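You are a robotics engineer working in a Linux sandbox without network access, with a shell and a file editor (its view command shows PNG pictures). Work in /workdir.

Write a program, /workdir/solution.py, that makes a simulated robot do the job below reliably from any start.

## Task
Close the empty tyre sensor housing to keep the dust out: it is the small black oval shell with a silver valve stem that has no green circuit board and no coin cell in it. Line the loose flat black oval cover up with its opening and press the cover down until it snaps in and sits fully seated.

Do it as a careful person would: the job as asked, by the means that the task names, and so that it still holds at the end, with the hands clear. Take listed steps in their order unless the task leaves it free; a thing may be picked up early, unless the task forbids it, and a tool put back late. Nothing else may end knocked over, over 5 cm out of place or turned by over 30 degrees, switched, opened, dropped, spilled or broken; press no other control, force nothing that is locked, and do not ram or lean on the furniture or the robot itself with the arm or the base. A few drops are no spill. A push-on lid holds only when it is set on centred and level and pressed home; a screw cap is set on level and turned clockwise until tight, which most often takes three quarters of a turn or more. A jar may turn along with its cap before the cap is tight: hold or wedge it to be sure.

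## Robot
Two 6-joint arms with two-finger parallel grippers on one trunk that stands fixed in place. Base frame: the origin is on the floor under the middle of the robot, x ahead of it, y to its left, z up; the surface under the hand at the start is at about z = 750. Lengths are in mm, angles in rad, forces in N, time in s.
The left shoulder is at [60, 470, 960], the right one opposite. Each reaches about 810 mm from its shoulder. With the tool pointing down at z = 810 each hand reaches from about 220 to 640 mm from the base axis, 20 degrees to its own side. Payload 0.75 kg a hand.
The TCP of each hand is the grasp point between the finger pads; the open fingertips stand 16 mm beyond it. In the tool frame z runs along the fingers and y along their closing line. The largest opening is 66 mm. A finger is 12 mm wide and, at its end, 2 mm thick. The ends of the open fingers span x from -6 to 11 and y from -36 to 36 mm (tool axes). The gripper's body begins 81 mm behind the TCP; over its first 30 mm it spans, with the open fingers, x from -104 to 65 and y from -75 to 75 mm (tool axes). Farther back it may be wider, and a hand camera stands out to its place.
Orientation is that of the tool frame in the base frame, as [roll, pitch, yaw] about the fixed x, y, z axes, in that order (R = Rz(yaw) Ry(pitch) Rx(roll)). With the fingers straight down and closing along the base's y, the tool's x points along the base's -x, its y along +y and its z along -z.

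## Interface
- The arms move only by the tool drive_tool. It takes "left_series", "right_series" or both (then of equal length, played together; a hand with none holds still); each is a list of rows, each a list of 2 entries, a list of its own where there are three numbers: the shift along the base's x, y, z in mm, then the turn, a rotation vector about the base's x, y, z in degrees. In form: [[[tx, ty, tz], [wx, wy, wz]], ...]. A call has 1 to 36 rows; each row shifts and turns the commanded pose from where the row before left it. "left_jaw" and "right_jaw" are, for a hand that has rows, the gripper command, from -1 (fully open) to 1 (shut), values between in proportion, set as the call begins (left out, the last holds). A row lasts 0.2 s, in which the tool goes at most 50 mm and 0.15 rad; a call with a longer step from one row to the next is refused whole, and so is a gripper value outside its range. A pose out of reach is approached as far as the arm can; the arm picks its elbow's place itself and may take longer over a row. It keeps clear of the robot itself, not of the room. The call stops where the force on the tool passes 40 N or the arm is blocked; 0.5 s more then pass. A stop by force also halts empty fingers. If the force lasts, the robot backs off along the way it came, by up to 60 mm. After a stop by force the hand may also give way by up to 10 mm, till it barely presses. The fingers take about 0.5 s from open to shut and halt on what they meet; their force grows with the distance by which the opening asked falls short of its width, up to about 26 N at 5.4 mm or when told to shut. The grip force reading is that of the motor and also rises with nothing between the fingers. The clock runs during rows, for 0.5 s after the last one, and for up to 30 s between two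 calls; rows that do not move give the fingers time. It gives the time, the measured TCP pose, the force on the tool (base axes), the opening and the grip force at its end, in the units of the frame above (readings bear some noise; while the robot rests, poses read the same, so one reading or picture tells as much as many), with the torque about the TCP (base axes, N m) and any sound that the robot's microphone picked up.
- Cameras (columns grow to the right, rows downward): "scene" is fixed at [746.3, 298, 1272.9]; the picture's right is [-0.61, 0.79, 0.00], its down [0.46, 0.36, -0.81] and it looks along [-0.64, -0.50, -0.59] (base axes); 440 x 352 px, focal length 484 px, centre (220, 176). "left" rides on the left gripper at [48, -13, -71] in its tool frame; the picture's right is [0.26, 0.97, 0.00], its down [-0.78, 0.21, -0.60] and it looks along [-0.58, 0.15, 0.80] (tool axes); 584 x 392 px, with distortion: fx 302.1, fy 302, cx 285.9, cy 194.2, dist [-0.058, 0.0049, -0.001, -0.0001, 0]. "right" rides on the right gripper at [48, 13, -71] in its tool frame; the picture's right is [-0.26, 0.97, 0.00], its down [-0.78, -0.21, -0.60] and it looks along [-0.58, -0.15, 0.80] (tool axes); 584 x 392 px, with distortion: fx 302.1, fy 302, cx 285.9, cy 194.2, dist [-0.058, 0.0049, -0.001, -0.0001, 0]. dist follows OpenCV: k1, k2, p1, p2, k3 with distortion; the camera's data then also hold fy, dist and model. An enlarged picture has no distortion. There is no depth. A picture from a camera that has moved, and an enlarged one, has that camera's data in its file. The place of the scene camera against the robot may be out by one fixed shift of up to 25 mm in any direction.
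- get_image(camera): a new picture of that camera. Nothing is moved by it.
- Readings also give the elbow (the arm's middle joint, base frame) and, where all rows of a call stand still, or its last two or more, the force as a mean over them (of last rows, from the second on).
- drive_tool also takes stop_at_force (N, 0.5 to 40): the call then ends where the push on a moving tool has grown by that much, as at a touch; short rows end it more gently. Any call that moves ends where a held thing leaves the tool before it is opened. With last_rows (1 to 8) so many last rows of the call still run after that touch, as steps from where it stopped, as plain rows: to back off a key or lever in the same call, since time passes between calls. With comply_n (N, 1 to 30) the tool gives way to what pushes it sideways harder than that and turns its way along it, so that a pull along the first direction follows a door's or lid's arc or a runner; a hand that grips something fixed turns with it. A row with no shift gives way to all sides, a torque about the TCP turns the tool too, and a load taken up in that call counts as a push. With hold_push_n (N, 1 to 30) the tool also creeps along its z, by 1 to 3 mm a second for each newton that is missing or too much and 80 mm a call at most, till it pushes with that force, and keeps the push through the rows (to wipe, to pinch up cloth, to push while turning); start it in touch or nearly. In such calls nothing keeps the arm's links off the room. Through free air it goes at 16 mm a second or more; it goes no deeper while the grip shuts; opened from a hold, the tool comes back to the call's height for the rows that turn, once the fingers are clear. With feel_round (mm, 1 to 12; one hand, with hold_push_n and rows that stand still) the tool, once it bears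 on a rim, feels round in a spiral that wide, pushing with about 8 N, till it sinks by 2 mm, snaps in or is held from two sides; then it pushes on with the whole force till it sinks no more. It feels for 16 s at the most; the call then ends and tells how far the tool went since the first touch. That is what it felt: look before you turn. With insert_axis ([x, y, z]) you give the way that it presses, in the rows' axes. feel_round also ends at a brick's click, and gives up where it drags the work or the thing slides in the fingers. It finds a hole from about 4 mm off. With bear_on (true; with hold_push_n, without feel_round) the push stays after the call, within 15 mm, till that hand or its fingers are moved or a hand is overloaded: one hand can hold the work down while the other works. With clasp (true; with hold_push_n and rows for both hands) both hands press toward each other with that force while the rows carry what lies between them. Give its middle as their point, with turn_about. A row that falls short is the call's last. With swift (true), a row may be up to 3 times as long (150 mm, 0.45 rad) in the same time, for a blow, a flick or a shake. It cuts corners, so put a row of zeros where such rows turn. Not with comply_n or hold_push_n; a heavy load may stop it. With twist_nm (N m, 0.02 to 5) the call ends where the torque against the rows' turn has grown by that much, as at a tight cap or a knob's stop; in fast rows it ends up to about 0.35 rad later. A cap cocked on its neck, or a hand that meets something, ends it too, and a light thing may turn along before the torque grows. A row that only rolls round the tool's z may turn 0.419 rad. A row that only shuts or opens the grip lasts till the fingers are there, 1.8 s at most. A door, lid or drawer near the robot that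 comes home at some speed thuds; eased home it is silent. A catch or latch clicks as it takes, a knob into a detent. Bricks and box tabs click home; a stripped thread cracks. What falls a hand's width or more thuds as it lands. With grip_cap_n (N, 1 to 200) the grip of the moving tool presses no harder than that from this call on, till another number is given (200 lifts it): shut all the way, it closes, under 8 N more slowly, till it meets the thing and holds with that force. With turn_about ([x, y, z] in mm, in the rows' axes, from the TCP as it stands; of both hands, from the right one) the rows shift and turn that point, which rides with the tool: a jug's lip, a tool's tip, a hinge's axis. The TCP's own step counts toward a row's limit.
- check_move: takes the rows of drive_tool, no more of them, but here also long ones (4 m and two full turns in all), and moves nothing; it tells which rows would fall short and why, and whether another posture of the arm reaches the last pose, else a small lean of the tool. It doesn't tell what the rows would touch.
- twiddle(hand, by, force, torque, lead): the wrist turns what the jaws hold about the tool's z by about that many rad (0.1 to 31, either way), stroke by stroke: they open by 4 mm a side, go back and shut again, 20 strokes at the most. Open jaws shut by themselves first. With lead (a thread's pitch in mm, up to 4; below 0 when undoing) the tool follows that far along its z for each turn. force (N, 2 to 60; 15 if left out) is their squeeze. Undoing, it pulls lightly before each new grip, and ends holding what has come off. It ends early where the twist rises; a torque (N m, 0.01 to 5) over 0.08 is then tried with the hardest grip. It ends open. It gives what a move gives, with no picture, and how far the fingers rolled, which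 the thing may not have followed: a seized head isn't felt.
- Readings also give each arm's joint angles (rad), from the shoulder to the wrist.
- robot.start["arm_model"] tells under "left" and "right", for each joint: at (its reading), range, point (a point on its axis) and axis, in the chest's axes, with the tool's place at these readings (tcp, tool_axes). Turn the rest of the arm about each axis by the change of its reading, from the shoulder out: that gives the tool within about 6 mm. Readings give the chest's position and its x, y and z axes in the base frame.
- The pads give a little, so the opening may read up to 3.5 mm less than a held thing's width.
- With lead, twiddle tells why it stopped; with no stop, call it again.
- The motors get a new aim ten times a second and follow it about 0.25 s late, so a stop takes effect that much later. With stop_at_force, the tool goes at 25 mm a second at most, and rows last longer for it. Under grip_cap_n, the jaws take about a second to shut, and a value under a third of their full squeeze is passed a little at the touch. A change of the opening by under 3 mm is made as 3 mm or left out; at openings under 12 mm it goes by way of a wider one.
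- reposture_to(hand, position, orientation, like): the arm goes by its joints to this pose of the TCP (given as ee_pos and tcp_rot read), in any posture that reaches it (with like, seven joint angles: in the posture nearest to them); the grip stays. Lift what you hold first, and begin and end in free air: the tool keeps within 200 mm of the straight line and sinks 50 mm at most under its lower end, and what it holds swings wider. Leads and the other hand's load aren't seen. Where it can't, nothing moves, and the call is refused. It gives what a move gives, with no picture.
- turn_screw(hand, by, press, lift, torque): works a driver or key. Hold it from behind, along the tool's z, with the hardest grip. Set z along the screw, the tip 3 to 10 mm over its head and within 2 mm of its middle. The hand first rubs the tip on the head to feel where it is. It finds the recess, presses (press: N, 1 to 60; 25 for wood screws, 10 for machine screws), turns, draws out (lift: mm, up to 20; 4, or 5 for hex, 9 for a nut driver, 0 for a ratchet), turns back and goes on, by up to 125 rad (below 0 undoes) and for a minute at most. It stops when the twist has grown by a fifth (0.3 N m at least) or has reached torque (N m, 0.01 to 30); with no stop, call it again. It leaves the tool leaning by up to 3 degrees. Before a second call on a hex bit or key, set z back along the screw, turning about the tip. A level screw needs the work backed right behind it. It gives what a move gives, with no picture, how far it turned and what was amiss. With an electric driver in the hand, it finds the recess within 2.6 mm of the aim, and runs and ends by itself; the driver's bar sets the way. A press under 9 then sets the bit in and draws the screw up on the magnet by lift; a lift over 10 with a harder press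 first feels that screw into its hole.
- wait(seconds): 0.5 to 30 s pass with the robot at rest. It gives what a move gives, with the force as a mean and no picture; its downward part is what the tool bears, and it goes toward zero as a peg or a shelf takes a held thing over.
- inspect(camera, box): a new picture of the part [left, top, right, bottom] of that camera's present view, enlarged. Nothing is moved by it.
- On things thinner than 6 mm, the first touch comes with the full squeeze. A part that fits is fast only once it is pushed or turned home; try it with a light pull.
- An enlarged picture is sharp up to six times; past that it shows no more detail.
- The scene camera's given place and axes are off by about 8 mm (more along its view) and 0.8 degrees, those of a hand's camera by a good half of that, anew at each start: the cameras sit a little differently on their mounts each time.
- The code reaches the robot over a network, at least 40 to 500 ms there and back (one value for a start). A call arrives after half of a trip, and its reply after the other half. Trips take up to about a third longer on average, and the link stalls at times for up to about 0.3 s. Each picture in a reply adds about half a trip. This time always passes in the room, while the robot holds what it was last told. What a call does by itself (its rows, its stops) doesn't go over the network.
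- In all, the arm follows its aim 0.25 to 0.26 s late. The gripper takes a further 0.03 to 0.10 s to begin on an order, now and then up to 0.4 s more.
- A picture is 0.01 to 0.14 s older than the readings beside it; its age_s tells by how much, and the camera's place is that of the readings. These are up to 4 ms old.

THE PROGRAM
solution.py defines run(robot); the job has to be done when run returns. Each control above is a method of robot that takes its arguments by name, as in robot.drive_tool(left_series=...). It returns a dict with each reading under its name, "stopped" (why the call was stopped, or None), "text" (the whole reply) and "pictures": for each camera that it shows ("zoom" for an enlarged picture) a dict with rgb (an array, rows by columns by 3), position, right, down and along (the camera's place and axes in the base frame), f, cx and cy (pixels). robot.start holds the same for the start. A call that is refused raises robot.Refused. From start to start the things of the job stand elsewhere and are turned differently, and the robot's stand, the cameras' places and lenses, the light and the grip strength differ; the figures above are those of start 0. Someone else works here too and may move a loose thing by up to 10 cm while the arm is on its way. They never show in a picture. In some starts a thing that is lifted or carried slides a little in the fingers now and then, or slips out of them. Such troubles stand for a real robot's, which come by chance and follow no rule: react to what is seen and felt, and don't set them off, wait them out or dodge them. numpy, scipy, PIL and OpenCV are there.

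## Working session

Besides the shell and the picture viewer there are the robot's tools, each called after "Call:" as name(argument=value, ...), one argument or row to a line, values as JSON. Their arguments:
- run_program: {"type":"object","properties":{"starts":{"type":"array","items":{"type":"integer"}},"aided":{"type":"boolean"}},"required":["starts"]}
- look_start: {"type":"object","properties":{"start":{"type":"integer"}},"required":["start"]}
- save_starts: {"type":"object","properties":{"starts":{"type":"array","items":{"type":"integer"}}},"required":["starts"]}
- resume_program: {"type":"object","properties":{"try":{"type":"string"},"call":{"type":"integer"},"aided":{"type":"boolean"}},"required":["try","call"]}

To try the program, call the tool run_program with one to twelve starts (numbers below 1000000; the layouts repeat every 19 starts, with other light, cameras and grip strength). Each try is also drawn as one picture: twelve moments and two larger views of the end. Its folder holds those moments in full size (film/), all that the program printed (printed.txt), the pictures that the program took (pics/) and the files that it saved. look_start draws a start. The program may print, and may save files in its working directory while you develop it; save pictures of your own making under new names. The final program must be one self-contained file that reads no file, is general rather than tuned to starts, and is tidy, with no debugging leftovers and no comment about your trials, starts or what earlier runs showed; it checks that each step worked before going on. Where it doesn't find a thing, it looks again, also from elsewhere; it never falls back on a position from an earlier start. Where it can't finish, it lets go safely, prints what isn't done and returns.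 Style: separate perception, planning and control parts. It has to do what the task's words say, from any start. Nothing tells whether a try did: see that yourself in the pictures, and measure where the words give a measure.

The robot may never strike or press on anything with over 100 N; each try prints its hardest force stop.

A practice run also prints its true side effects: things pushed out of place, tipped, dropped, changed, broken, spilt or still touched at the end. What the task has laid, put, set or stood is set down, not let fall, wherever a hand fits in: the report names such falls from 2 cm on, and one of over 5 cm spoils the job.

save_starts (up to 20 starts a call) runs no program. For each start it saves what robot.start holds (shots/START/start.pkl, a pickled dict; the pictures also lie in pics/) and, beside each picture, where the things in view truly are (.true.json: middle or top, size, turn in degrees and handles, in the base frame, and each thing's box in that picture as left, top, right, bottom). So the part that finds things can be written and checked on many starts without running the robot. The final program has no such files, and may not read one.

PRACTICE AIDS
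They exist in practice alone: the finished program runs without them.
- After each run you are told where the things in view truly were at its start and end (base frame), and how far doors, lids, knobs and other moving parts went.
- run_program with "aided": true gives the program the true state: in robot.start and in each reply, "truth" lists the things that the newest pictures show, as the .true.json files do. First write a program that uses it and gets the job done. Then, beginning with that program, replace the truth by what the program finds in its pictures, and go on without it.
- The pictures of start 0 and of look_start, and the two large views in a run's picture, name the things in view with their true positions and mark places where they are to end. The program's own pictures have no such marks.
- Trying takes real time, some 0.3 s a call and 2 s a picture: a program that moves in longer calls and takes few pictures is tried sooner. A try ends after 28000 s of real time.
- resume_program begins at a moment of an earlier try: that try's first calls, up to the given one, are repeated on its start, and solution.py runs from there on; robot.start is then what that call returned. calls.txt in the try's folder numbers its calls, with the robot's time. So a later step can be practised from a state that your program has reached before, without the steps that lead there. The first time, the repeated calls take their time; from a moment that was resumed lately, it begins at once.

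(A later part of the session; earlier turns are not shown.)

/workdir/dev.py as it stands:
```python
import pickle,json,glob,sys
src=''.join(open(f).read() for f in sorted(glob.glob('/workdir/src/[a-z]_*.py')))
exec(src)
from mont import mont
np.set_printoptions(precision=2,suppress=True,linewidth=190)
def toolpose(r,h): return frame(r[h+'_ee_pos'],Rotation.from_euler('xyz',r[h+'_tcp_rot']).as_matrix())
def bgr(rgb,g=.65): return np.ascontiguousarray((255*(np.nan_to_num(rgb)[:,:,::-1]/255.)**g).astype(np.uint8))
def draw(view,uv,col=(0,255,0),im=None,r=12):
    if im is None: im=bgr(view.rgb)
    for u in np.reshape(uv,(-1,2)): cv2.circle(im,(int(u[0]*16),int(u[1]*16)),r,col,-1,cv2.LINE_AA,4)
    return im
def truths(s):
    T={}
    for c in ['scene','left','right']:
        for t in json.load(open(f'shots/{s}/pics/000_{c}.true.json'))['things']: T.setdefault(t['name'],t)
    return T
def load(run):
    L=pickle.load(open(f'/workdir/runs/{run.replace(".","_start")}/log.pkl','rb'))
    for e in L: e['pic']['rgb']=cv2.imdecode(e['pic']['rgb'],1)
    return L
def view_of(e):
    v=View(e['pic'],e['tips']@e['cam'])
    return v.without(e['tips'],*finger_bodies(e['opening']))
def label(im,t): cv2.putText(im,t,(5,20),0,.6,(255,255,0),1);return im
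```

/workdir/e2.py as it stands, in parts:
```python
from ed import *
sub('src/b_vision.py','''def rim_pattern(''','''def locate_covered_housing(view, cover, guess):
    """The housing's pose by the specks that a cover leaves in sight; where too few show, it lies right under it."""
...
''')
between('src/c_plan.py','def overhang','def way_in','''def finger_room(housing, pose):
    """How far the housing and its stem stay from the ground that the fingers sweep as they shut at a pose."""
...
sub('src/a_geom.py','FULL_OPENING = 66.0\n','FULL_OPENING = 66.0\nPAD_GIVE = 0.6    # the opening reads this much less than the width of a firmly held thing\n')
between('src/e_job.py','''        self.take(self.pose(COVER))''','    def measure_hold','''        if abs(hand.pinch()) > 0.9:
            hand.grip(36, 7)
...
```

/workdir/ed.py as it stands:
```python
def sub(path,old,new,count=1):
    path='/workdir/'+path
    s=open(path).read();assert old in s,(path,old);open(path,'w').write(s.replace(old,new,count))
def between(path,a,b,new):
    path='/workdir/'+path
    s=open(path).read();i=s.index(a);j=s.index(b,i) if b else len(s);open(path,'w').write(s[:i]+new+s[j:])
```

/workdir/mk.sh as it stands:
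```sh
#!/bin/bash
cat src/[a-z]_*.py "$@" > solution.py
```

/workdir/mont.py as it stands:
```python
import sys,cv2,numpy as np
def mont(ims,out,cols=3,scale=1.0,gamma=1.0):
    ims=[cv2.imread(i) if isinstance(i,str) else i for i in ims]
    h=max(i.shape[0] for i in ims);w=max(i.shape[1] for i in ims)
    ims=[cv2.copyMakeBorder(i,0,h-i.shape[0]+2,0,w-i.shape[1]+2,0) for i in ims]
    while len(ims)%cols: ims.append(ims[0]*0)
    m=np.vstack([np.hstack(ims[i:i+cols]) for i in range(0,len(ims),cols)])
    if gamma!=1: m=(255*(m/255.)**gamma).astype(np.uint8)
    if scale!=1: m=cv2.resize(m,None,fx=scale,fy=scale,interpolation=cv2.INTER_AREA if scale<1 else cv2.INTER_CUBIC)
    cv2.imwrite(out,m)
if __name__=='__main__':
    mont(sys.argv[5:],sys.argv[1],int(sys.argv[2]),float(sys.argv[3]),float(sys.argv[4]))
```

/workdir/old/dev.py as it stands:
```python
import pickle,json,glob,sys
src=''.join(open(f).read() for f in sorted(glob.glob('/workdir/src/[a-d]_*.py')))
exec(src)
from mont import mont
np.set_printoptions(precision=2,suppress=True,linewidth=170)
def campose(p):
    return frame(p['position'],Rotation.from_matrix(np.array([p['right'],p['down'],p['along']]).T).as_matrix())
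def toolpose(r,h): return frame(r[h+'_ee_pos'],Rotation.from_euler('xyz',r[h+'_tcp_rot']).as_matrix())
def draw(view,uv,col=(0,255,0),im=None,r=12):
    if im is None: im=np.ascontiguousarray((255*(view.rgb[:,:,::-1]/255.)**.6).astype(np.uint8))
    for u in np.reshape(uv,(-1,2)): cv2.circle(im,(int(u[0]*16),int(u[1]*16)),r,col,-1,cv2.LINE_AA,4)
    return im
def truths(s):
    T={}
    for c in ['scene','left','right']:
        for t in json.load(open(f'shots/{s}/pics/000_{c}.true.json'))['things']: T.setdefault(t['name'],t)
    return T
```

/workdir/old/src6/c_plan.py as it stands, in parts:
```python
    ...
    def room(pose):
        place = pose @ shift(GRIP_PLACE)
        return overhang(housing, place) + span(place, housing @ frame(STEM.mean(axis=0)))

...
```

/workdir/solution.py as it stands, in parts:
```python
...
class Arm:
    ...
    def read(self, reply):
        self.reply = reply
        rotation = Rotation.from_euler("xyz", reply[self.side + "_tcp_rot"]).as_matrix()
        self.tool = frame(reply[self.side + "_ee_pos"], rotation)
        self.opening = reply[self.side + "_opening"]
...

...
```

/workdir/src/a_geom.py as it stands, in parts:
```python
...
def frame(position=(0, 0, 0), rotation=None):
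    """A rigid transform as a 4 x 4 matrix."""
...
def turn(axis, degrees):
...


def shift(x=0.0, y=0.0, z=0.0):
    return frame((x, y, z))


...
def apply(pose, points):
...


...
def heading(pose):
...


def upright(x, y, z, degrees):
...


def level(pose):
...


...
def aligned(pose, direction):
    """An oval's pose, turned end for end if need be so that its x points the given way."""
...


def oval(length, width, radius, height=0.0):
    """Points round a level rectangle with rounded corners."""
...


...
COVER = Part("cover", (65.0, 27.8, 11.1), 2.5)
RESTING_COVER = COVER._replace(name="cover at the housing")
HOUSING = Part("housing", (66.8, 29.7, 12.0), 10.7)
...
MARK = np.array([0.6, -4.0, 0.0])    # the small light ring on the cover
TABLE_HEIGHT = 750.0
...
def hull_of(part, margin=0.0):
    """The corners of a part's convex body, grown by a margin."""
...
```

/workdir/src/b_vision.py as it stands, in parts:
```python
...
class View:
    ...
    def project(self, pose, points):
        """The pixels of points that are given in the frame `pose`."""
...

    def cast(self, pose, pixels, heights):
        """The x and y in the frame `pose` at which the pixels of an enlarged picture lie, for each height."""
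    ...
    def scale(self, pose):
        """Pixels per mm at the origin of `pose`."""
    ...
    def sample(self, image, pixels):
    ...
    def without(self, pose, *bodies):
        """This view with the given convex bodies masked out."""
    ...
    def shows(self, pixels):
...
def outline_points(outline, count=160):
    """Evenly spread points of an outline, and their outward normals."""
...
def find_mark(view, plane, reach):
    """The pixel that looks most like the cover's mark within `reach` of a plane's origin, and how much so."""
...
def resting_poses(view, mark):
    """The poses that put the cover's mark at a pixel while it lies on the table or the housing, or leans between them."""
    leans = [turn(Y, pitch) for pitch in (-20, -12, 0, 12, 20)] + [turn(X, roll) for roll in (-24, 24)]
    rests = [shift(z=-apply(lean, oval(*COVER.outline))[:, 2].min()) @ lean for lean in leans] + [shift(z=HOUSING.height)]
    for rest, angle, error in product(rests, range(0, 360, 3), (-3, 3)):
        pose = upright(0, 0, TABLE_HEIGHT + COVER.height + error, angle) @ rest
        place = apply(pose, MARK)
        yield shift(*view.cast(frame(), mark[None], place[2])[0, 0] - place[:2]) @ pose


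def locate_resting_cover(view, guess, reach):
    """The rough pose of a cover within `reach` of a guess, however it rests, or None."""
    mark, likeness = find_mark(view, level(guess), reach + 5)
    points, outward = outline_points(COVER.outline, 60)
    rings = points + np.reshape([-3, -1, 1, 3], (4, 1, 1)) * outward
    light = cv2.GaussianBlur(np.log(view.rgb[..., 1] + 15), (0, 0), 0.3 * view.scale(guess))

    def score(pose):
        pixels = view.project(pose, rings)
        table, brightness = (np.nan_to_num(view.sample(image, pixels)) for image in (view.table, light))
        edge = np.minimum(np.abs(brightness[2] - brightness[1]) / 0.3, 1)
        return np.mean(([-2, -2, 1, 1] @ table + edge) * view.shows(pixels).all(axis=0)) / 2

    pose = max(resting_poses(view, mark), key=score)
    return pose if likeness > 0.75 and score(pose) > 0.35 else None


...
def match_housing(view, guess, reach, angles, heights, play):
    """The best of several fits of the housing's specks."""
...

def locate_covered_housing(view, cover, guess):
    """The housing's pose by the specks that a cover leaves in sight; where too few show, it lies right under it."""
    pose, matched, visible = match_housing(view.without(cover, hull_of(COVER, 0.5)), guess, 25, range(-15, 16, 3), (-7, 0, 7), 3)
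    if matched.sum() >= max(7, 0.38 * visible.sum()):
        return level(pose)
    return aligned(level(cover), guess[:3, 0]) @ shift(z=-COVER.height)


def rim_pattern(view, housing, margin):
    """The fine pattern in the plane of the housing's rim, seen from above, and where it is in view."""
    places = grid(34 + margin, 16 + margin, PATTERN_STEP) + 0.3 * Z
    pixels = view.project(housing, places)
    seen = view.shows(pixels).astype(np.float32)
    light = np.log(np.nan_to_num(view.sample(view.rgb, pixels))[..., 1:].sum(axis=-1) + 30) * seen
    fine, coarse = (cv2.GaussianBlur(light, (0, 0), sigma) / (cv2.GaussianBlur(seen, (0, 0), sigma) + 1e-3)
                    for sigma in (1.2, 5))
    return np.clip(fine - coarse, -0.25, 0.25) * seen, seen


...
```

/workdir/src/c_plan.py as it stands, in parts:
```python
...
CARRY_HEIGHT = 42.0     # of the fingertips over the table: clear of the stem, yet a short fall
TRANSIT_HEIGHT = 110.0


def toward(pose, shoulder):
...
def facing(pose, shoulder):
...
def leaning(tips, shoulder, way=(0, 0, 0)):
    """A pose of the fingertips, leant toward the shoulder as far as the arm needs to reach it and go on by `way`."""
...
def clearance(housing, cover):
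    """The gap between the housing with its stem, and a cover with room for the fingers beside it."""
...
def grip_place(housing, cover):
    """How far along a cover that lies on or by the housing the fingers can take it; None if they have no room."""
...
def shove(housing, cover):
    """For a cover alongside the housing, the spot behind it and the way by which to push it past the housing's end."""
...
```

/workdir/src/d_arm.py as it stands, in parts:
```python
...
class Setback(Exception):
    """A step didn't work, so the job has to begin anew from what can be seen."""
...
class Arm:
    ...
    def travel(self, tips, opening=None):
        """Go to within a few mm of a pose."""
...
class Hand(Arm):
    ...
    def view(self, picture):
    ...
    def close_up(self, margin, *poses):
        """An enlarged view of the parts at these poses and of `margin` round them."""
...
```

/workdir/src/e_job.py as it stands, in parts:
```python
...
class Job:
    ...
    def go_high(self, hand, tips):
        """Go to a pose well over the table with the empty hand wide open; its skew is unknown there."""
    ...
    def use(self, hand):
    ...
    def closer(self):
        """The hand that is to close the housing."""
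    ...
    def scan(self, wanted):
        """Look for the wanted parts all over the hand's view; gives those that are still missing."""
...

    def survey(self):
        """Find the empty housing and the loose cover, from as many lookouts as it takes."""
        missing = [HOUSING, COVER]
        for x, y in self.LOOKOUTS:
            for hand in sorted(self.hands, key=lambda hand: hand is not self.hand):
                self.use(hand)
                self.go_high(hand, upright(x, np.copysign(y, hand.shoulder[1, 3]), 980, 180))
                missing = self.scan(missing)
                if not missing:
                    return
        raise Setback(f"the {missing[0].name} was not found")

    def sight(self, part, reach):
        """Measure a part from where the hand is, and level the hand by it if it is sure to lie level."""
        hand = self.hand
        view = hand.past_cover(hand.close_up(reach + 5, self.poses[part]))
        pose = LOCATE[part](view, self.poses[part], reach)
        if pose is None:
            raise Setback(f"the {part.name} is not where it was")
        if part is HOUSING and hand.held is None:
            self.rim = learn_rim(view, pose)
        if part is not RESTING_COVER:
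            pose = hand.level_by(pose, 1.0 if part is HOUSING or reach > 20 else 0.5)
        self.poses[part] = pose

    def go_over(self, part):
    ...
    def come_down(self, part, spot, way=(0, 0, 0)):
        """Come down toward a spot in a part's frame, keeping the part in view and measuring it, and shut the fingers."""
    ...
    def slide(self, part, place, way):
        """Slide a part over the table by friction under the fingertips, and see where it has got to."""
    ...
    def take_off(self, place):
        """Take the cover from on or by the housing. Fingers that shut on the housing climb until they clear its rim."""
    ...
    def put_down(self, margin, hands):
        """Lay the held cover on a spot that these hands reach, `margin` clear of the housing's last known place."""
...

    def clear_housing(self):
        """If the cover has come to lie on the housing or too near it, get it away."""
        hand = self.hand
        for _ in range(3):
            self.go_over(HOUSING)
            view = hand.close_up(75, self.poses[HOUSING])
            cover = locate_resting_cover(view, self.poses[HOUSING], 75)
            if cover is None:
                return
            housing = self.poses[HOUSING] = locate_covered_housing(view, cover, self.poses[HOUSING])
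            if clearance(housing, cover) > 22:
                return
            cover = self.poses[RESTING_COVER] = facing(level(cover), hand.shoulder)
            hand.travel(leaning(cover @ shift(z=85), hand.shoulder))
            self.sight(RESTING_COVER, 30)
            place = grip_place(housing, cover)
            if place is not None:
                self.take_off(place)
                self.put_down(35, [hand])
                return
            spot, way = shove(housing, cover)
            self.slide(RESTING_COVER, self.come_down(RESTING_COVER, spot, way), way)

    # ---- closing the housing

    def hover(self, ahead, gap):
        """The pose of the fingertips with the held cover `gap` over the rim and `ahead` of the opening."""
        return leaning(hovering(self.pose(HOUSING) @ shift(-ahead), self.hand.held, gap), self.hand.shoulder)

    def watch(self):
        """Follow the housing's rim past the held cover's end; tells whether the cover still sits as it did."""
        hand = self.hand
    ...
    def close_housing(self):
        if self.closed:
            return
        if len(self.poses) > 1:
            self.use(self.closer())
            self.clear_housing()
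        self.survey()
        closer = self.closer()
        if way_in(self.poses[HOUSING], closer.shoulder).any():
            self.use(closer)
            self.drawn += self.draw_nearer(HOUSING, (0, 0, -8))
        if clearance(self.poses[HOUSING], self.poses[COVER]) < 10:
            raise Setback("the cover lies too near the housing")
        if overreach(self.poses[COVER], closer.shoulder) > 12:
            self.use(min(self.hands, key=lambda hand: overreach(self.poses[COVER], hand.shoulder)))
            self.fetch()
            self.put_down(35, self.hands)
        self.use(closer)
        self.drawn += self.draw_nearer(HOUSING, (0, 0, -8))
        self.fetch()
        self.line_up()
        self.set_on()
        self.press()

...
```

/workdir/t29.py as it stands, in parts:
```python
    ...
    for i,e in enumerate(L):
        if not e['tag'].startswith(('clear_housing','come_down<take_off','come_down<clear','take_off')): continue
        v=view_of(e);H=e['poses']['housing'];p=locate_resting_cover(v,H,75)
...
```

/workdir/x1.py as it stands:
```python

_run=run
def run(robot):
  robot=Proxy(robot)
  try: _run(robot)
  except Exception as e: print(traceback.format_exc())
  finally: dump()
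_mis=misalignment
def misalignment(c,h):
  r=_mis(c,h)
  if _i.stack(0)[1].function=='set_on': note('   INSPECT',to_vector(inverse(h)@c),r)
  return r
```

View /workdir/runs/046_start101/film.png

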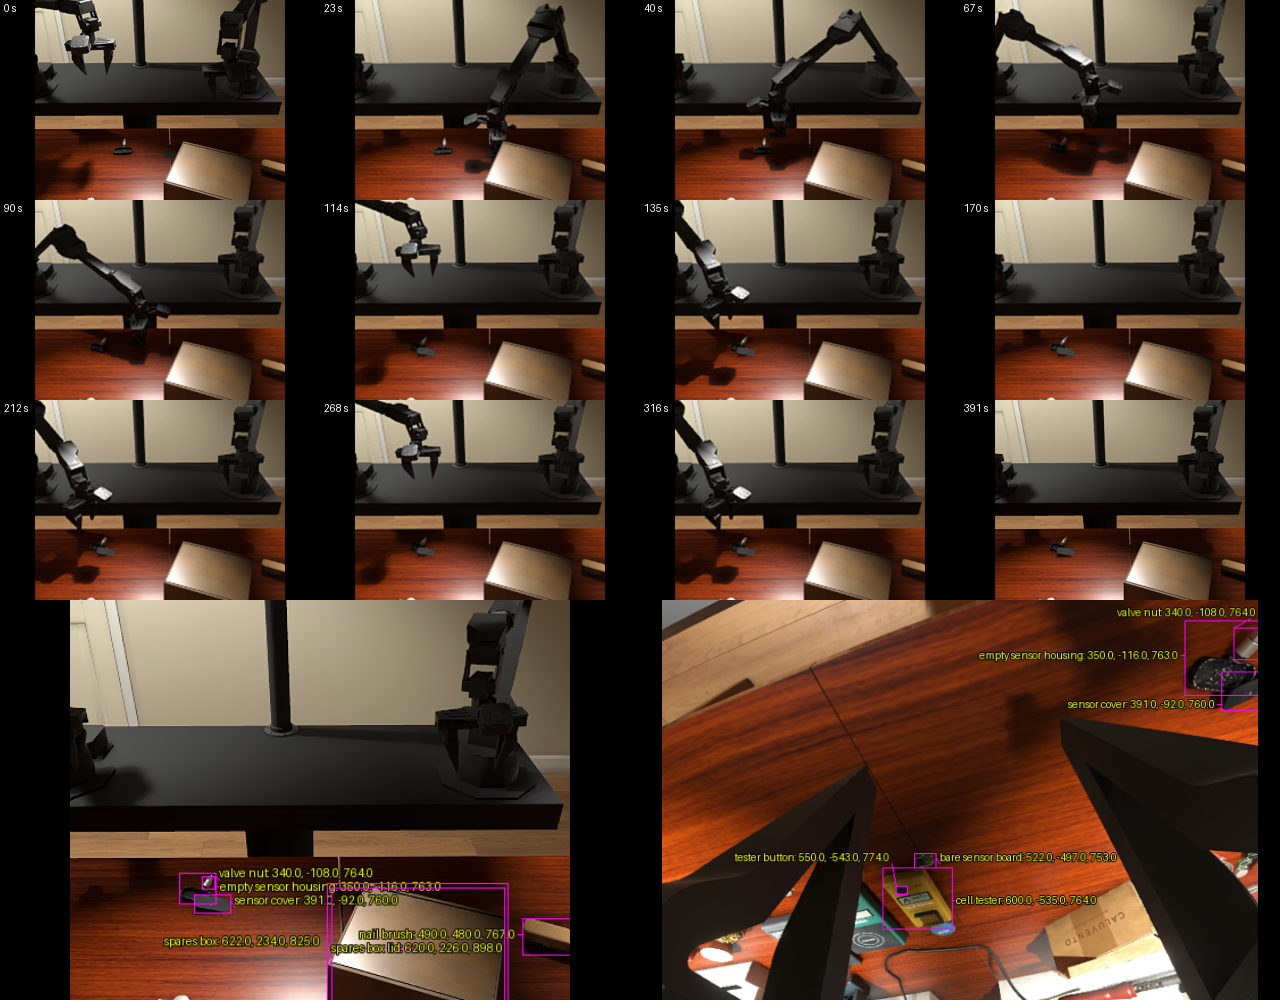

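```bash
cd /workdir && cat > t31.py <<'EOF'
from dev import *
o=[]
for run,idx in (('046.101',[29,44]),('045.8',[26,27])):
  L=load(run)
  for i in range(len(L)):
    e=L[i]
    if not e['tag'].startswith('clear_h') or any(n=='cover' for n,_ in e['fits']): continue
    v=view_of(e);g=e['poses']['housing']
    mark,lk=find_mark(v,level(g),80)
    im=draw(v,mark[None],r=40);label(im,f'{run} {i} {lk:.2f}');o.append(im)
    print(run,i,lk,e['truth'] and [(t['name'],t['centre'],t['tilt']) for t in e['truth']])
    if len(o)%2==0: break
mont(o,'v/a.png',2,1.1)
EOF
python3 t31.py
```

```text
046.101 29 0.9280584 [('empty sensor housing', [350.0, -116.0, 763.0], 0), ('sensor cover', [391.0, -92.0, 760.0], 18)]
046.101 44 0.9157671 [('empty sensor housing', [350.0, -116.0, 763.0], 0), ('sensor cover', [391.0, -92.0, 760.0], 18)]
045.8 26 0.92023724 [('empty sensor housing', [341.0, -159.0, 763.0], 0), ('sensor cover', [391.0, -150.0, 759.0], 38)]
045.8 85 0.91447306 [('empty sensor housing', [341.0, -159.0, 763.0], 0), ('sensor cover', [391.0, -150.0, 759.0], 38)]
```

View /workdir/v/a.png

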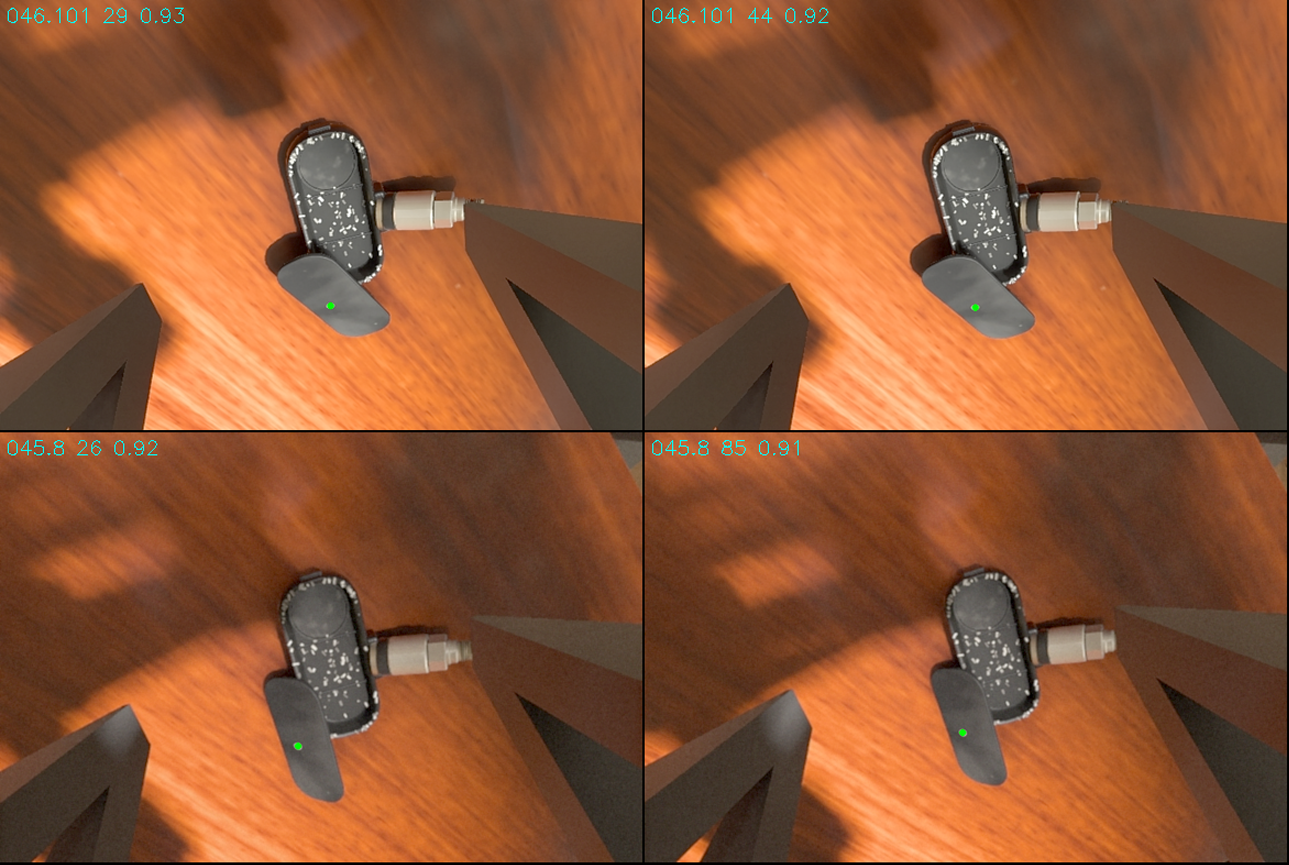

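```bash
cd /workdir && cat t29.py; cat > t32.py <<'EOF'
from dev import *
import os,time
def make(pitches,rolls,step):
  def resting_poses(view, mark):
    leans = [turn(Y, p) @ turn(X, r) for p in pitches for r in rolls] if rolls else [turn(Y, pitch) for pitch in (-20, -12, 0, 12, 20)] + [turn(X, roll) for roll in (-24, 24)]
    rests = [shift(z=-apply(lean, oval(*COVER.outline))[:, 2].min()) @ lean for lean in leans] + [shift(z=HOUSING.height)]
    for rest, angle, error in product(rests, range(0, 360, step), (-3, 3)):
        pose = upright(0, 0, TABLE_HEIGHT + COVER.height + error, angle) @ rest
        place = apply(pose, MARK)
        yield shift(*view.cast(frame(), mark[None], place[2])[0, 0] - place[:2]) @ pose
  return resting_poses
def loc(view,guess,reach,rp):
    mark, likeness = find_mark(view, level(guess), reach + 5)
    points, outward = outline_points(COVER.outline, 60)
    rings = points + np.reshape([-3, -1, 1, 3], (4, 1, 1)) * outward
    light = cv2.GaussianBlur(np.log(view.rgb[..., 1] + 15), (0, 0), 0.3 * view.scale(guess))
    def score(pose):
        pixels = view.project(pose, rings)
        table, brightness = (np.nan_to_num(view.sample(image, pixels)) for image in (view.table, light))
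        edge = np.minimum(np.abs(brightness[2] - brightness[1]) / 0.3, 1)
        return np.mean(([-2, -2, 1, 1] @ table + edge) * view.shows(pixels).all(axis=0)) / 2
    pose = max(rp(view, mark), key=score)
    return pose,likeness,score(pose)
A=make(None,None,3);B=make((-20,-10,0,10,20),(-36,-18,0,18,36),3)
for d in sorted(glob.glob('runs/04[5-6]_start*')):
    L=load(d[5:].replace('_start','.'));seen=set()
    for i,e in enumerate(L):
        if not e['tag'].startswith(('clear_h','take_off')) or not e['truth']: continue
        t=[t for t in e['truth'] if t['name']=='sensor cover']
        if not t: continue
        t=t[0];key=(tuple(t['centre']),e['tag'][:4],round(e['tips'][2,3]/20))
        if key in seen or t['tilt']<6: continue
        seen.add(key)
        v=view_of(e);g=e['poses'].get('housing')
        s=f"{d[5:]} {i} z{e['tips'][2,3]:.0f} tilt {t['tilt']}"
        for rp in (A,B):
            t0=time.time();p,lk,sc=loc(v,upright(*t['centre'],0),30,rp)
            s+=f" | lk {lk:.2f} sc {sc:.2f} dz {p[2,3]-t['centre'][2]:.0f} dyaw {(heading(p)-t['yaw']+90)%180-90:.0f} tilt {np.degrees(np.arccos(min(p[2,2],1))):.0f} d {(p[:2,3]-t['centre'][:2]).round()}"
        print(s,f'{time.time()-t0:.1f}s')
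EOF
python3 t32.py
```

```text
from dev import *
import time
for r in (0,1,3,4,5,6,8,9,10,14,16,18):
    L=load(f'044.{r}');print(r,end=': ')
    for i,e in enumerate(L):
        if not e['tag'].startswith(('clear_housing','come_down<take_off','come_down<clear','take_off')): continue
        v=view_of(e);H=e['poses']['housing'];p=locate_resting_cover(v,H,75)
        T={t['name']:t for t in e['truth']};c=T['sensor cover'];h=T['empty sensor housing']
        if p is None: print(i,'none',end=' | ');continue
        Hh=locate_housing(v.without(p,hull_of(COVER,1)),H,30)
        if Hh is None: print(i,'noH',end=' | ');continue
        Ht=upright(*h['centre'][:2],760.7,h['yaw'])
        Ht=min([Ht@turn(Z,a)@shift(y=19) for a in (0,180)],key=lambda q:abs((heading(q)-heading(Hh)+180)%360-180))
        a=to_vector(inverse(Hh)@aligned(p,Hh[:3,0]));b=to_vector(inverse(Ht)@aligned(upright(*c['centre'],c['yaw']),Ht[:3,0]))
        print(i,(a-b)[[0,1,2,5]].round().astype(int),end=' | ')
    print()
045_start0 22 z858 tilt 9 | lk 0.99 sc 0.92 dz -4 dyaw 0 tilt 0 d [0. 1.] | lk 0.99 sc 0.92 dz -4 dyaw 0 tilt 0 d [0. 1.] 0.9s
045_start0 23 z844 tilt 9 | lk 0.90 sc 0.97 dz -4 dyaw 0 tilt 0 d [-2.  0.] | lk 0.90 sc 0.97 dz -4 dyaw 0 tilt 0 d [-2.  0.] 0.9s
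045_start0 24 z821 tilt 9 | lk 0.96 sc 0.82 dz -8 dyaw 0 tilt 12 d [-1. -0.] | lk 0.96 sc 0.81 dz -4 dyaw -3 tilt 0 d [-2. -1.] 0.9s
045_start0 25 z795 tilt 9 | lk 0.97 sc 0.83 dz -8 dyaw 0 tilt 12 d [-0. -1.] | lk 0.97 sc 0.84 dz -9 dyaw 0 tilt 10 d [-0. -1.] 0.9s
045_start0 36 z859 tilt 22 | lk 0.97 sc 0.53 dz -5 dyaw -2 tilt 24 d [2. 4.] | lk 0.97 sc 0.63 dz -8 dyaw 4 tilt 21 d [2. 5.] 0.9s
045_start0 37 z848 tilt 22 | lk 0.90 sc 0.70 dz -10 dyaw 1 tilt 0 d [-2.  1.] | lk 0.90 sc 0.73 dz -11 dyaw 1 tilt 10 d [-2.  1.] 0.9s
045_start0 38 z821 tilt 22 | lk 0.94 sc 0.70 dz -10 dyaw 1 tilt 12 d [-2. -1.] | lk 0.94 sc 0.70 dz -8 dyaw 1 tilt 21 d [-1. -1.] 0.9s
045_start0 39 z788 tilt 22 | lk 0.94 sc 0.65 dz -10 dyaw 1 tilt 12 d [ 0. -1.] | lk 0.94 sc 0.69 dz -8 dyaw 1 tilt 21 d [ 1. -2.] 0.9s
045_start0 40 z862 tilt 22 | lk 0.96 sc 0.49 dz -4 dyaw -3 tilt 24 d [0. 4.] | lk 0.96 sc 0.66 dz -7 dyaw 0 tilt 21 d [1. 5.] 0.8s
045_start0 41 z848 tilt 22 | lk 0.96 sc 0.67 dz -9 dyaw 0 tilt 12 d [-3.  1.] | lk 0.96 sc 0.79 dz -1 dyaw 0 tilt 21 d [-3. -1.] 0.8s
045_start0 42 z816 tilt 22 | lk 0.94 sc 0.64 dz -9 dyaw 0 tilt 12 d [-2. -1.] | lk 0.94 sc 0.68 dz -1 dyaw 0 tilt 21 d [-2. -2.] 0.9s
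045_start0 43 z788 tilt 22 | lk 0.93 sc 0.62 dz -9 dyaw 0 tilt 12 d [-0. -1.] | lk 0.93 sc 0.67 dz -1 dyaw 0 tilt 21 d [-1. -3.] 0.9s
045_start0 44 z860 tilt 22 | lk 0.96 sc 0.48 dz -9 dyaw 5 tilt 12 d [2. 5.] | lk 0.96 sc 0.64 dz -7 dyaw 2 tilt 21 d [2. 5.] 0.8s
045_start0 45 z842 tilt 22 | lk 0.97 sc 0.73 dz -3 dyaw 2 tilt 12 d [-3. -0.] | lk 0.97 sc 0.81 dz -1 dyaw -1 tilt 21 d [-3. -0.] 0.8s
045_start0 46 z826 tilt 22 | lk 0.94 sc 0.62 dz -9 dyaw -1 tilt 12 d [-2. -0.] | lk 0.94 sc 0.71 dz -7 dyaw -1 tilt 21 d [-2. -0.] 0.8s
045_start0 47 z788 tilt 22 | lk 0.95 sc 0.52 dz -9 dyaw 2 tilt 12 d [-0. -2.] | lk 0.95 sc 0.66 dz -1 dyaw -1 tilt 21 d [-1. -3.] 0.8s
045_start0 48 z859 tilt 22 | lk 0.95 sc 0.51 dz -4 dyaw 8 tilt 12 d [1. 2.] | lk 0.95 sc 0.65 dz -2 dyaw 2 tilt 21 d [0. 2.] 0.8s
045_start0 49 z849 tilt 22 | lk 0.91 sc 0.74 dz -4 dyaw 2 tilt 12 d [-3. -1.] | lk 0.91 sc 0.79 dz -2 dyaw -1 tilt 21 d [-3. -1.] 0.8s
045_start0 50 z822 tilt 22 | lk 0.91 sc 0.70 dz -4 dyaw 2 tilt 12 d [-2. -2.] | lk 0.91 sc 0.80 dz -2 dyaw -1 tilt 21 d [-2. -2.] 0.8s
045_start0 51 z795 tilt 22 | lk 0.89 sc 0.68 dz -4 dyaw 2 tilt 12 d [-0. -3.] | lk 0.89 sc 0.79 dz -2 dyaw -1 tilt 21 d [ 0. -3.] 0.8s
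045_start1 17 z862 tilt 19 | lk 0.91 sc 0.61 dz -1 dyaw -1 tilt 20 d [  1. -12.] | lk 0.91 sc 0.65 dz 1 dyaw -1 tilt 27 d [ -0. -14.] 0.8s
045_start1 18 z844 tilt 19 | lk 0.92 sc 0.91 dz -1 dyaw -1 tilt 20 d [  2. -10.] | lk 0.92 sc 0.91 dz -1 dyaw -1 tilt 20 d [  2. -10.] 0.9s
045_start1 19 z822 tilt 19 | lk 0.92 sc 0.98 dz -1 dyaw 2 tilt 20 d [ 3. -9.] | lk 0.92 sc 0.98 dz -1 dyaw 2 tilt 20 d [ 3. -9.] 0.9s
045_start1 20 z794 tilt 19 | lk 0.92 sc 0.96 dz -1 dyaw 2 tilt 20 d [ 4. -9.] | lk 0.92 sc 0.96 dz -1 dyaw 2 tilt 20 d [ 4. -9.] 0.9s
045_start16 18 z859 tilt 22 | lk 0.95 sc 0.57 dz -9 dyaw -1 tilt 20 d [-0. -3.] | lk 0.95 sc 0.57 dz -9 dyaw -1 tilt 20 d [-0. -3.] 0.9s
045_start16 19 z846 tilt 22 | lk 0.99 sc 1.10 dz -3 dyaw -1 tilt 20 d [-6. -3.] | lk 0.99 sc 1.12 dz -1 dyaw -1 tilt 27 d [-7. -2.] 0.8s
045_start16 22 z860 tilt 22 | lk 0.93 sc 0.38 dz -9 dyaw -1 tilt 20 d [-0. -5.] | lk 0.93 sc 0.38 dz -9 dyaw -1 tilt 20 d [-0. -5.] 0.8s
045_start16 23 z846 tilt 22 | lk 0.99 sc 1.05 dz -3 dyaw -1 tilt 20 d [-6. -2.] | lk 0.99 sc 1.05 dz -3 dyaw -1 tilt 20 d [-6. -2.] 0.9s
045_start16 24 z827 tilt 22 | lk 0.99 sc 1.00 dz -3 dyaw -1 tilt 20 d [-5. -2.] | lk 0.99 sc 1.00 dz -3 dyaw -1 tilt 20 d [-5. -2.] 0.8s
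045_start16 25 z798 tilt 22 | lk 0.99 sc 0.98 dz -3 dyaw -1 tilt 20 d [-3. -2.] | lk 0.99 sc 0.99 dz -1 dyaw -1 tilt 27 d [-3. -2.] 0.9s
045_start18 17 z859 tilt 9 | lk 0.94 sc 0.97 dz -1 dyaw -1 tilt 12 d [0. 8.] | lk 0.94 sc 0.94 dz 4 dyaw -4 tilt 20 d [-1.  8.] 0.8s
045_start18 18 z847 tilt 9 | lk 0.96 sc 1.02 dz -1 dyaw -4 tilt 12 d [-1.  7.] | lk 0.96 sc 1.02 dz -2 dyaw -4 tilt 10 d [-1.  7.] 0.9s
045_start18 19 z822 tilt 9 | lk 0.97 sc 0.99 dz -1 dyaw -4 tilt 12 d [-0.  5.] | lk 0.97 sc 0.96 dz -2 dyaw -4 tilt 10 d [0. 5.] 0.9s
045_start18 20 z794 tilt 9 | lk 0.94 sc 0.97 dz -1 dyaw -1 tilt 12 d [-0.  4.] | lk 0.94 sc 0.96 dz 1 dyaw -4 tilt 21 d [-2.  4.] 0.9s
045_start4 17 z863 tilt 21 | lk 0.95 sc 0.87 dz -0 dyaw -7 tilt 20 d [ 4. -3.] | lk 0.95 sc 0.91 dz 2 dyaw -7 tilt 27 d [ 3. -6.] 0.8s
045_start4 19 z821 tilt 21 | lk 0.94 sc 0.80 dz -0 dyaw -7 tilt 20 d [-4. -4.] | lk 0.94 sc 0.87 dz 8 dyaw -4 tilt 27 d [-4. -6.] 0.8s
045_start4 20 z793 tilt 21 | lk 0.94 sc 0.79 dz -0 dyaw -7 tilt 20 d [-3. -4.] | lk 0.94 sc 0.92 dz 8 dyaw -4 tilt 27 d [-4. -7.] 0.8s
045_start5 11 z860 tilt 13 | lk 0.95 sc 0.93 dz -3 dyaw -1 tilt 12 d [ 5. -0.] | lk 0.95 sc 0.84 dz 4 dyaw -1 tilt 27 d [-1. -3.] 0.8s
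045_start5 12 z846 tilt 13 | lk 0.96 sc 1.12 dz -3 dyaw -1 tilt 12 d [0. 2.] | lk 0.96 sc 1.12 dz -4 dyaw -1 tilt 10 d [1. 2.] 0.8s
045_start5 13 z817 tilt 13 | lk 0.95 sc 1.13 dz -3 dyaw -1 tilt 12 d [1. 2.] | lk 0.95 sc 1.12 dz -4 dyaw -1 tilt 10 d [1. 2.] 0.9s
045_start5 14 z787 tilt 13 | lk 0.96 sc 1.13 dz -3 dyaw -1 tilt 12 d [1. 1.] | lk 0.96 sc 1.07 dz -4 dyaw -1 tilt 10 d [1. 2.] 0.9s
045_start5 15 z858 tilt 12 | lk 0.95 sc 0.94 dz -2 dyaw -1 tilt 12 d [ 4. -1.] | lk 0.95 sc 0.94 dz -3 dyaw -1 tilt 10 d [ 5. -1.] 0.8s
045_start5 16 z846 tilt 12 | lk 0.96 sc 1.06 dz -2 dyaw -1 tilt 12 d [1. 2.] | lk 0.96 sc 1.11 dz -0 dyaw -1 tilt 21 d [0. 1.] 0.8s
045_start5 17 z815 tilt 12 | lk 0.98 sc 1.05 dz 4 dyaw -1 tilt 12 d [-0.  0.] | lk 0.98 sc 1.08 dz -3 dyaw -1 tilt 10 d [1. 2.] 0.8s
045_start5 18 z796 tilt 12 | lk 0.98 sc 1.06 dz 4 dyaw -1 tilt 12 d [-1. -0.] | lk 0.98 sc 1.10 dz -3 dyaw -1 tilt 10 d [1. 2.] 0.8s
045_start6 21 z859 tilt 10 | lk 0.98 sc 0.70 dz -1 dyaw -2 tilt 12 d [ -0. -13.] | lk 0.98 sc 0.72 dz 1 dyaw 1 tilt 21 d [  0. -14.] 0.8s
045_start6 23 z824 tilt 10 | lk 0.98 sc 0.62 dz -1 dyaw 1 tilt 12 d [ -0. -10.] | lk 0.98 sc 0.64 dz -2 dyaw 1 tilt 10 d [ -0. -11.] 0.8s
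045_start6 24 z790 tilt 10 | lk 0.98 sc 0.65 dz -8 dyaw 1 tilt 0 d [ 1. -9.] | lk 0.98 sc 0.65 dz -8 dyaw 1 tilt 0 d [ 1. -9.] 0.9s
045_start8 22 z859 tilt 26 | lk 0.97 sc 0.50 dz -2 dyaw 3 tilt 24 d [10.  2.] | lk 0.97 sc 0.58 dz 11 dyaw 0 tilt 37 d [ 5. -1.] 0.8s
045_start8 23 z841 tilt 26 | lk 0.95 sc 0.72 dz -2 dyaw 0 tilt 24 d [7. 0.] | lk 0.95 sc 0.82 dz 1 dyaw 0 tilt 21 d [6. 0.] 0.8s
045_start8 26 z859 tilt 38 | lk 0.93 sc 0.19 dz -4 dyaw 1 tilt 24 d [8. 2.] | lk 0.93 sc 0.67 dz 3 dyaw -2 tilt 37 d [ 6. -0.] 0.8s
045_start9 17 z857 tilt 26 | lk 0.91 sc 0.43 dz -4 dyaw 0 tilt 20 d [6. 6.] | lk 0.91 sc 0.45 dz -2 dyaw 3 tilt 27 d [6. 6.] 0.8s
045_start9 18 z848 tilt 26 | lk 0.96 sc 0.76 dz -4 dyaw 0 tilt 20 d [3. 4.] | lk 0.96 sc 0.76 dz -4 dyaw 0 tilt 20 d [3. 4.] 0.8s
045_start9 19 z822 tilt 26 | lk 0.95 sc 0.67 dz -4 dyaw 0 tilt 20 d [2. 4.] | lk 0.95 sc 0.67 dz -4 dyaw 0 tilt 20 d [2. 4.] 0.9s
045_start9 20 z793 tilt 26 | lk 0.95 sc 0.65 dz -4 dyaw 0 tilt 20 d [0. 4.] | lk 0.95 sc 0.65 dz -4 dyaw 0 tilt 20 d [0. 4.] 0.9s
046_start101 29 z854 tilt 18 | lk 0.92 sc 0.26 dz 1 dyaw -6 tilt 20 d [ -5. -13.] | lk 0.92 sc 0.59 dz 3 dyaw 0 tilt 27 d [ -5. -14.] 0.8s
```

```bash
cd /workdir && python3 - <<'EOF'
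from ed import *
sub('src/b_vision.py','''    leans = [turn(Y, pitch) for pitch in (-20, -12, 0, 12, 20)] + [turn(X, roll) for roll in (-24, 24)]
''','''    leans = [turn(Y, pitch) @ turn(X, roll) for pitch, roll in product(range(-20, 21, 10), range(-36, 37, 18))]
''')
EOF
cat > t33.py <<'EOF'
from dev import *
import os,time
def loc(view,guess,reach):
    mark, likeness = find_mark(view, level(guess), reach + 5)
    if likeness<.68: return None,likeness,0
    points, outward = outline_points(COVER.outline, 60)
    rings = points + np.reshape([-3, -1, 1, 3], (4, 1, 1)) * outward
    light = cv2.GaussianBlur(np.log(view.rgb[..., 1] + 15), (0, 0), 0.3 * view.scale(guess))
    def score(pose):
        pixels = view.project(pose, rings)
        table, brightness = (np.nan_to_num(view.sample(image, pixels)) for image in (view.table, light))
        edge = np.minimum(np.abs(brightness[2] - brightness[1]) / 0.3, 1)
        return np.mean(([-2, -2, 1, 1] @ table + edge) * view.shows(pixels).all(axis=0)) / 2
    pose = max(resting_poses(view, mark), key=score)
    return pose,likeness,score(pose)
P=[];N=[]
for d in sorted(glob.glob('runs/04[0-6]_start*')):
    if not os.path.exists(d+'/log.pkl'): continue
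    L=load(d[5:].replace('_start','.'));seen=set();cov=None
    for i,e in enumerate(L):
        t=[t for t in e['truth'] or [] if t['name']=='sensor cover']
        if t: cov=t[0]
        if not e['tag'].startswith('scan') or 'dist' in e['pic'] or cov is None: continue
        v=view_of(e);c=v.cast(frame(),(v.size/2.)[None],756)[0,0]
        key=(tuple(cov['centre']),tuple((c/25).round()),tuple((e['tips'][:2,3]/30).round()))
        if key in seen: continue
        seen.add(key)
        p,lk,sc=loc(v,shift(*c,756),35)
        near=np.hypot(*(c-cov['centre'][:2]))<55
        ok=p is not None and np.hypot(*(p[:2,3]-cov['centre'][:2]))<40
        (P if near else N).append((d[5:],i,round(float(lk),2),round(float(sc),2),bool(ok),cov['tilt'],round(np.hypot(*(c-cov['centre'][:2])))))
print(len(P),len(N))
print('positives, worst');[print(p) for p in sorted(P,key=lambda p:p[2]+min(p[3],.5))[:22]]
print('negatives, best');[print(p) for p in sorted(N,key=lambda p:-p[2]-min(p[3],.5))[:16]]
EOF
python3 t33.py
```

```text
179 331
positives, worst
('044_start3', 62, 0.58, 0.0, False, 20, 32)
('045_start8', 28, 0.62, 0.0, False, 38, 31)
('044_start3', 59, 0.64, 0.0, False, 20, 15)
('044_start6', 31, 0.64, 0.0, False, 11, 38)
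('044_start16', 27, 0.65, 0.0, False, 43, 54)
('044_start16', 71, 0.66, 0.0, False, 43, 53)
('044_start3', 37, 0.66, 0.0, False, 20, 21)
('045_start8', 52, 0.66, 0.0, False, 38, 37)
('045_start8', 46, 0.67, 0.0, False, 38, 36)
('045_start8', 75, 0.68, 0.0, False, 38, 28)
('045_start8', 60, 0.74, 0.12, True, 38, 22)
('045_start8', 58, 0.71, 0.2, True, 38, 37)
('045_start8', 53, 0.72, 0.2, True, 38, 4)
('045_start8', 235, 0.72, 0.2, True, 38, 30)
('044_start16', 33, 0.71, 0.23, True, 43, 45)
('044_start16', 28, 0.79, 0.16, True, 43, 29)
('044_start16', 51, 0.75, 0.33, True, 43, 50)
('044_start5', 46, 0.84, 0.34, True, 13, 39)
('045_start8', 29, 0.68, 0.6, True, 38, 12)
('044_start8', 40, 0.73, 0.65, True, 0, 35)
('045_start8', 76, 0.83, 0.44, True, 38, 12)
('044_start5', 19, 0.96, 0.35, True, 13, 41)
negatives, best
('044_start3', 33, 0.98, 0.7, True, 20, 65)
('045_start3', 79, 0.97, 1.05, False, 0, 58)
('044_start1', 20, 0.96, 0.95, True, 19, 57)
('046_start101', 22, 0.95, 0.91, True, 18, 60)
('044_start5', 13, 0.69, 0.72, False, 13, 61)
('045_start8', 78, 0.69, 0.88, True, 38, 60)
('045_start18', 2, 0.75, 0.35, False, 0, 221)
('044_start18', 2, 0.75, 0.33, False, 0, 220)
('045_start3', 17, 0.7, 0.32, False, 0, 166)
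('040_start7', 48, 0.7, 0.31, False, 0, 61)
('044_start18', 10, 0.73, 0.28, False, 0, 236)
('044_start3', 7, 0.7, 0.31, False, 0, 212)
('041_start11', 40, 0.72, 0.28, False, 0, 80)
('044_start4', 2, 0.68, 0.32, False, 0, 215)
('044_start18', 39, 0.73, 0.26, False, 0, 71)
('045_start3', 27, 0.7, 0.29, False, 0, 174)
```

```bash
cd /workdir && python3 - <<'EOF'
from ed import *
between('src/b_vision.py','def locate_covered_housing','def rim_pattern','''def locate_covered_housing(view, cover, guess):
    """The housing's pose by the specks that a cover leaves in sight, or None where too few show."""
    view = view.without(cover, hull_of(COVER, 0.5))
    pose, matched, visible = match_housing(view, guess, 25, range(-15, 16, 3), (-7, 0, 7), 3)
    return level(pose) if matched.sum() >= max(7, 0.38 * visible.sum()) else None


''')
sub('src/b_vision.py','likeness > 0.75 and score(pose) > 0.35','likeness > 0.8 and score(pose) > 0.3')
between('src/e_job.py','    def survey(self):','    def sight(self','''    def survey(self):
        """Look for the empty housing and the loose cover from as many lookouts as it takes; gives what stays missing."""
        missing = [HOUSING, COVER]
        for x, y in self.LOOKOUTS:
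            for hand in sorted(self.hands, key=lambda hand: hand is not self.hand):
                self.use(hand)
                self.go_high(hand, upright(x, np.copysign(y, hand.shoulder[1, 3]), 980, 180))
                missing = self.scan(missing)
                if not missing:
                    return missing
        return missing

''')
between('src/e_job.py','    def clear_housing(self):','    # ---- closing the housing','''    def find_crowded(self, missing):
        """Look closely for a cover on or by the housing, where either may hide the other; tells whether it is too near."""
        hand, guess = self.hand, self.poses[HOUSING]
        self.go_over(HOUSING)
        view = hand.close_up(75, guess)
        cover = locate_resting_cover(view, guess, 75)
        if cover is None:
            return False
        housing = locate_covered_housing(view, cover, guess)
        if housing is None and HOUSING not in missing:
            raise Setback("the housing is not where it was")
        if housing is None:
            housing = aligned(level(cover), guess[:3, 0]) @ shift(z=-COVER.height)
        self.poses[HOUSING], self.poses[RESTING_COVER] = housing, facing(level(cover), hand.shoulder)
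        return clearance(housing, cover) < ELBOW_ROOM

    def separate(self):
        """Get the cover away from the housing: lay it aside, or shove it where the fingers have no room."""
        hand, housing, cover = self.hand, self.poses[HOUSING], self.poses[RESTING_COVER]
        hand.travel(leaning(cover @ shift(z=85), hand.shoulder))
        self.sight(RESTING_COVER, 30)
        place = grip_place(housing, cover)
        if place is None:
            spot, way = shove(housing, cover)
            self.slide(RESTING_COVER, self.come_down(RESTING_COVER, spot, way), way)
        else:
            self.take_off(place)
            self.put_down(45, [hand])

    def take_stock(self):
        """Find both parts, and see to it that the cover lies flat on the table with room for the fingers."""
        for _ in range(4):
            missing = self.survey()
            if not missing and clearance(self.poses[HOUSING], self.poses[COVER]) > ELBOW_ROOM:
                return
            if len(self.poses) > 1:
                self.use(self.closer())
                if self.find_crowded(missing):
                    self.separate()
                    continue
            if missing:
                raise Setback(f"the {missing[0].name} was not found")
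            return
        raise Setback("the cover lies too near the housing")

''')
sub('src/e_job.py','''        if len(self.poses) > 1:
            self.use(self.closer())
            self.clear_housing()
        self.survey()
''','''        self.take_stock()
''')
sub('src/c_plan.py','TRANSIT_HEIGHT = 110.0\n','TRANSIT_HEIGHT = 110.0\nELBOW_ROOM = 20.0       # that the fingers want beside the housing when they pick the cover up\n')
EOF
sed -n '/def close_housing/,/def put_back/p' src/e_job.py
```

```text
    def close_housing(self):
        if self.closed:
            return
        self.take_stock()
        closer = self.closer()
        if way_in(self.poses[HOUSING], closer.shoulder).any():
            self.use(closer)
            self.drawn += self.draw_nearer(HOUSING, (0, 0, -8))
        if clearance(self.poses[HOUSING], self.poses[COVER]) < 10:
            raise Setback("the cover lies too near the housing")
        if overreach(self.poses[COVER], closer.shoulder) > 12:
            self.use(min(self.hands, key=lambda hand: overreach(self.poses[COVER], hand.shoulder)))
            self.fetch()
            self.put_down(35, self.hands)
        self.use(closer)
        self.drawn += self.draw_nearer(HOUSING, (0, 0, -8))
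        self.fetch()
        self.line_up()
        self.set_on()
        self.press()

    def put_back(self):
```

```bash
cd /workdir && ./mk.sh xlib.py x1.py && python3 -c "import ast;ast.parse(open('solution.py').read())"
```

```text
(no output)
```

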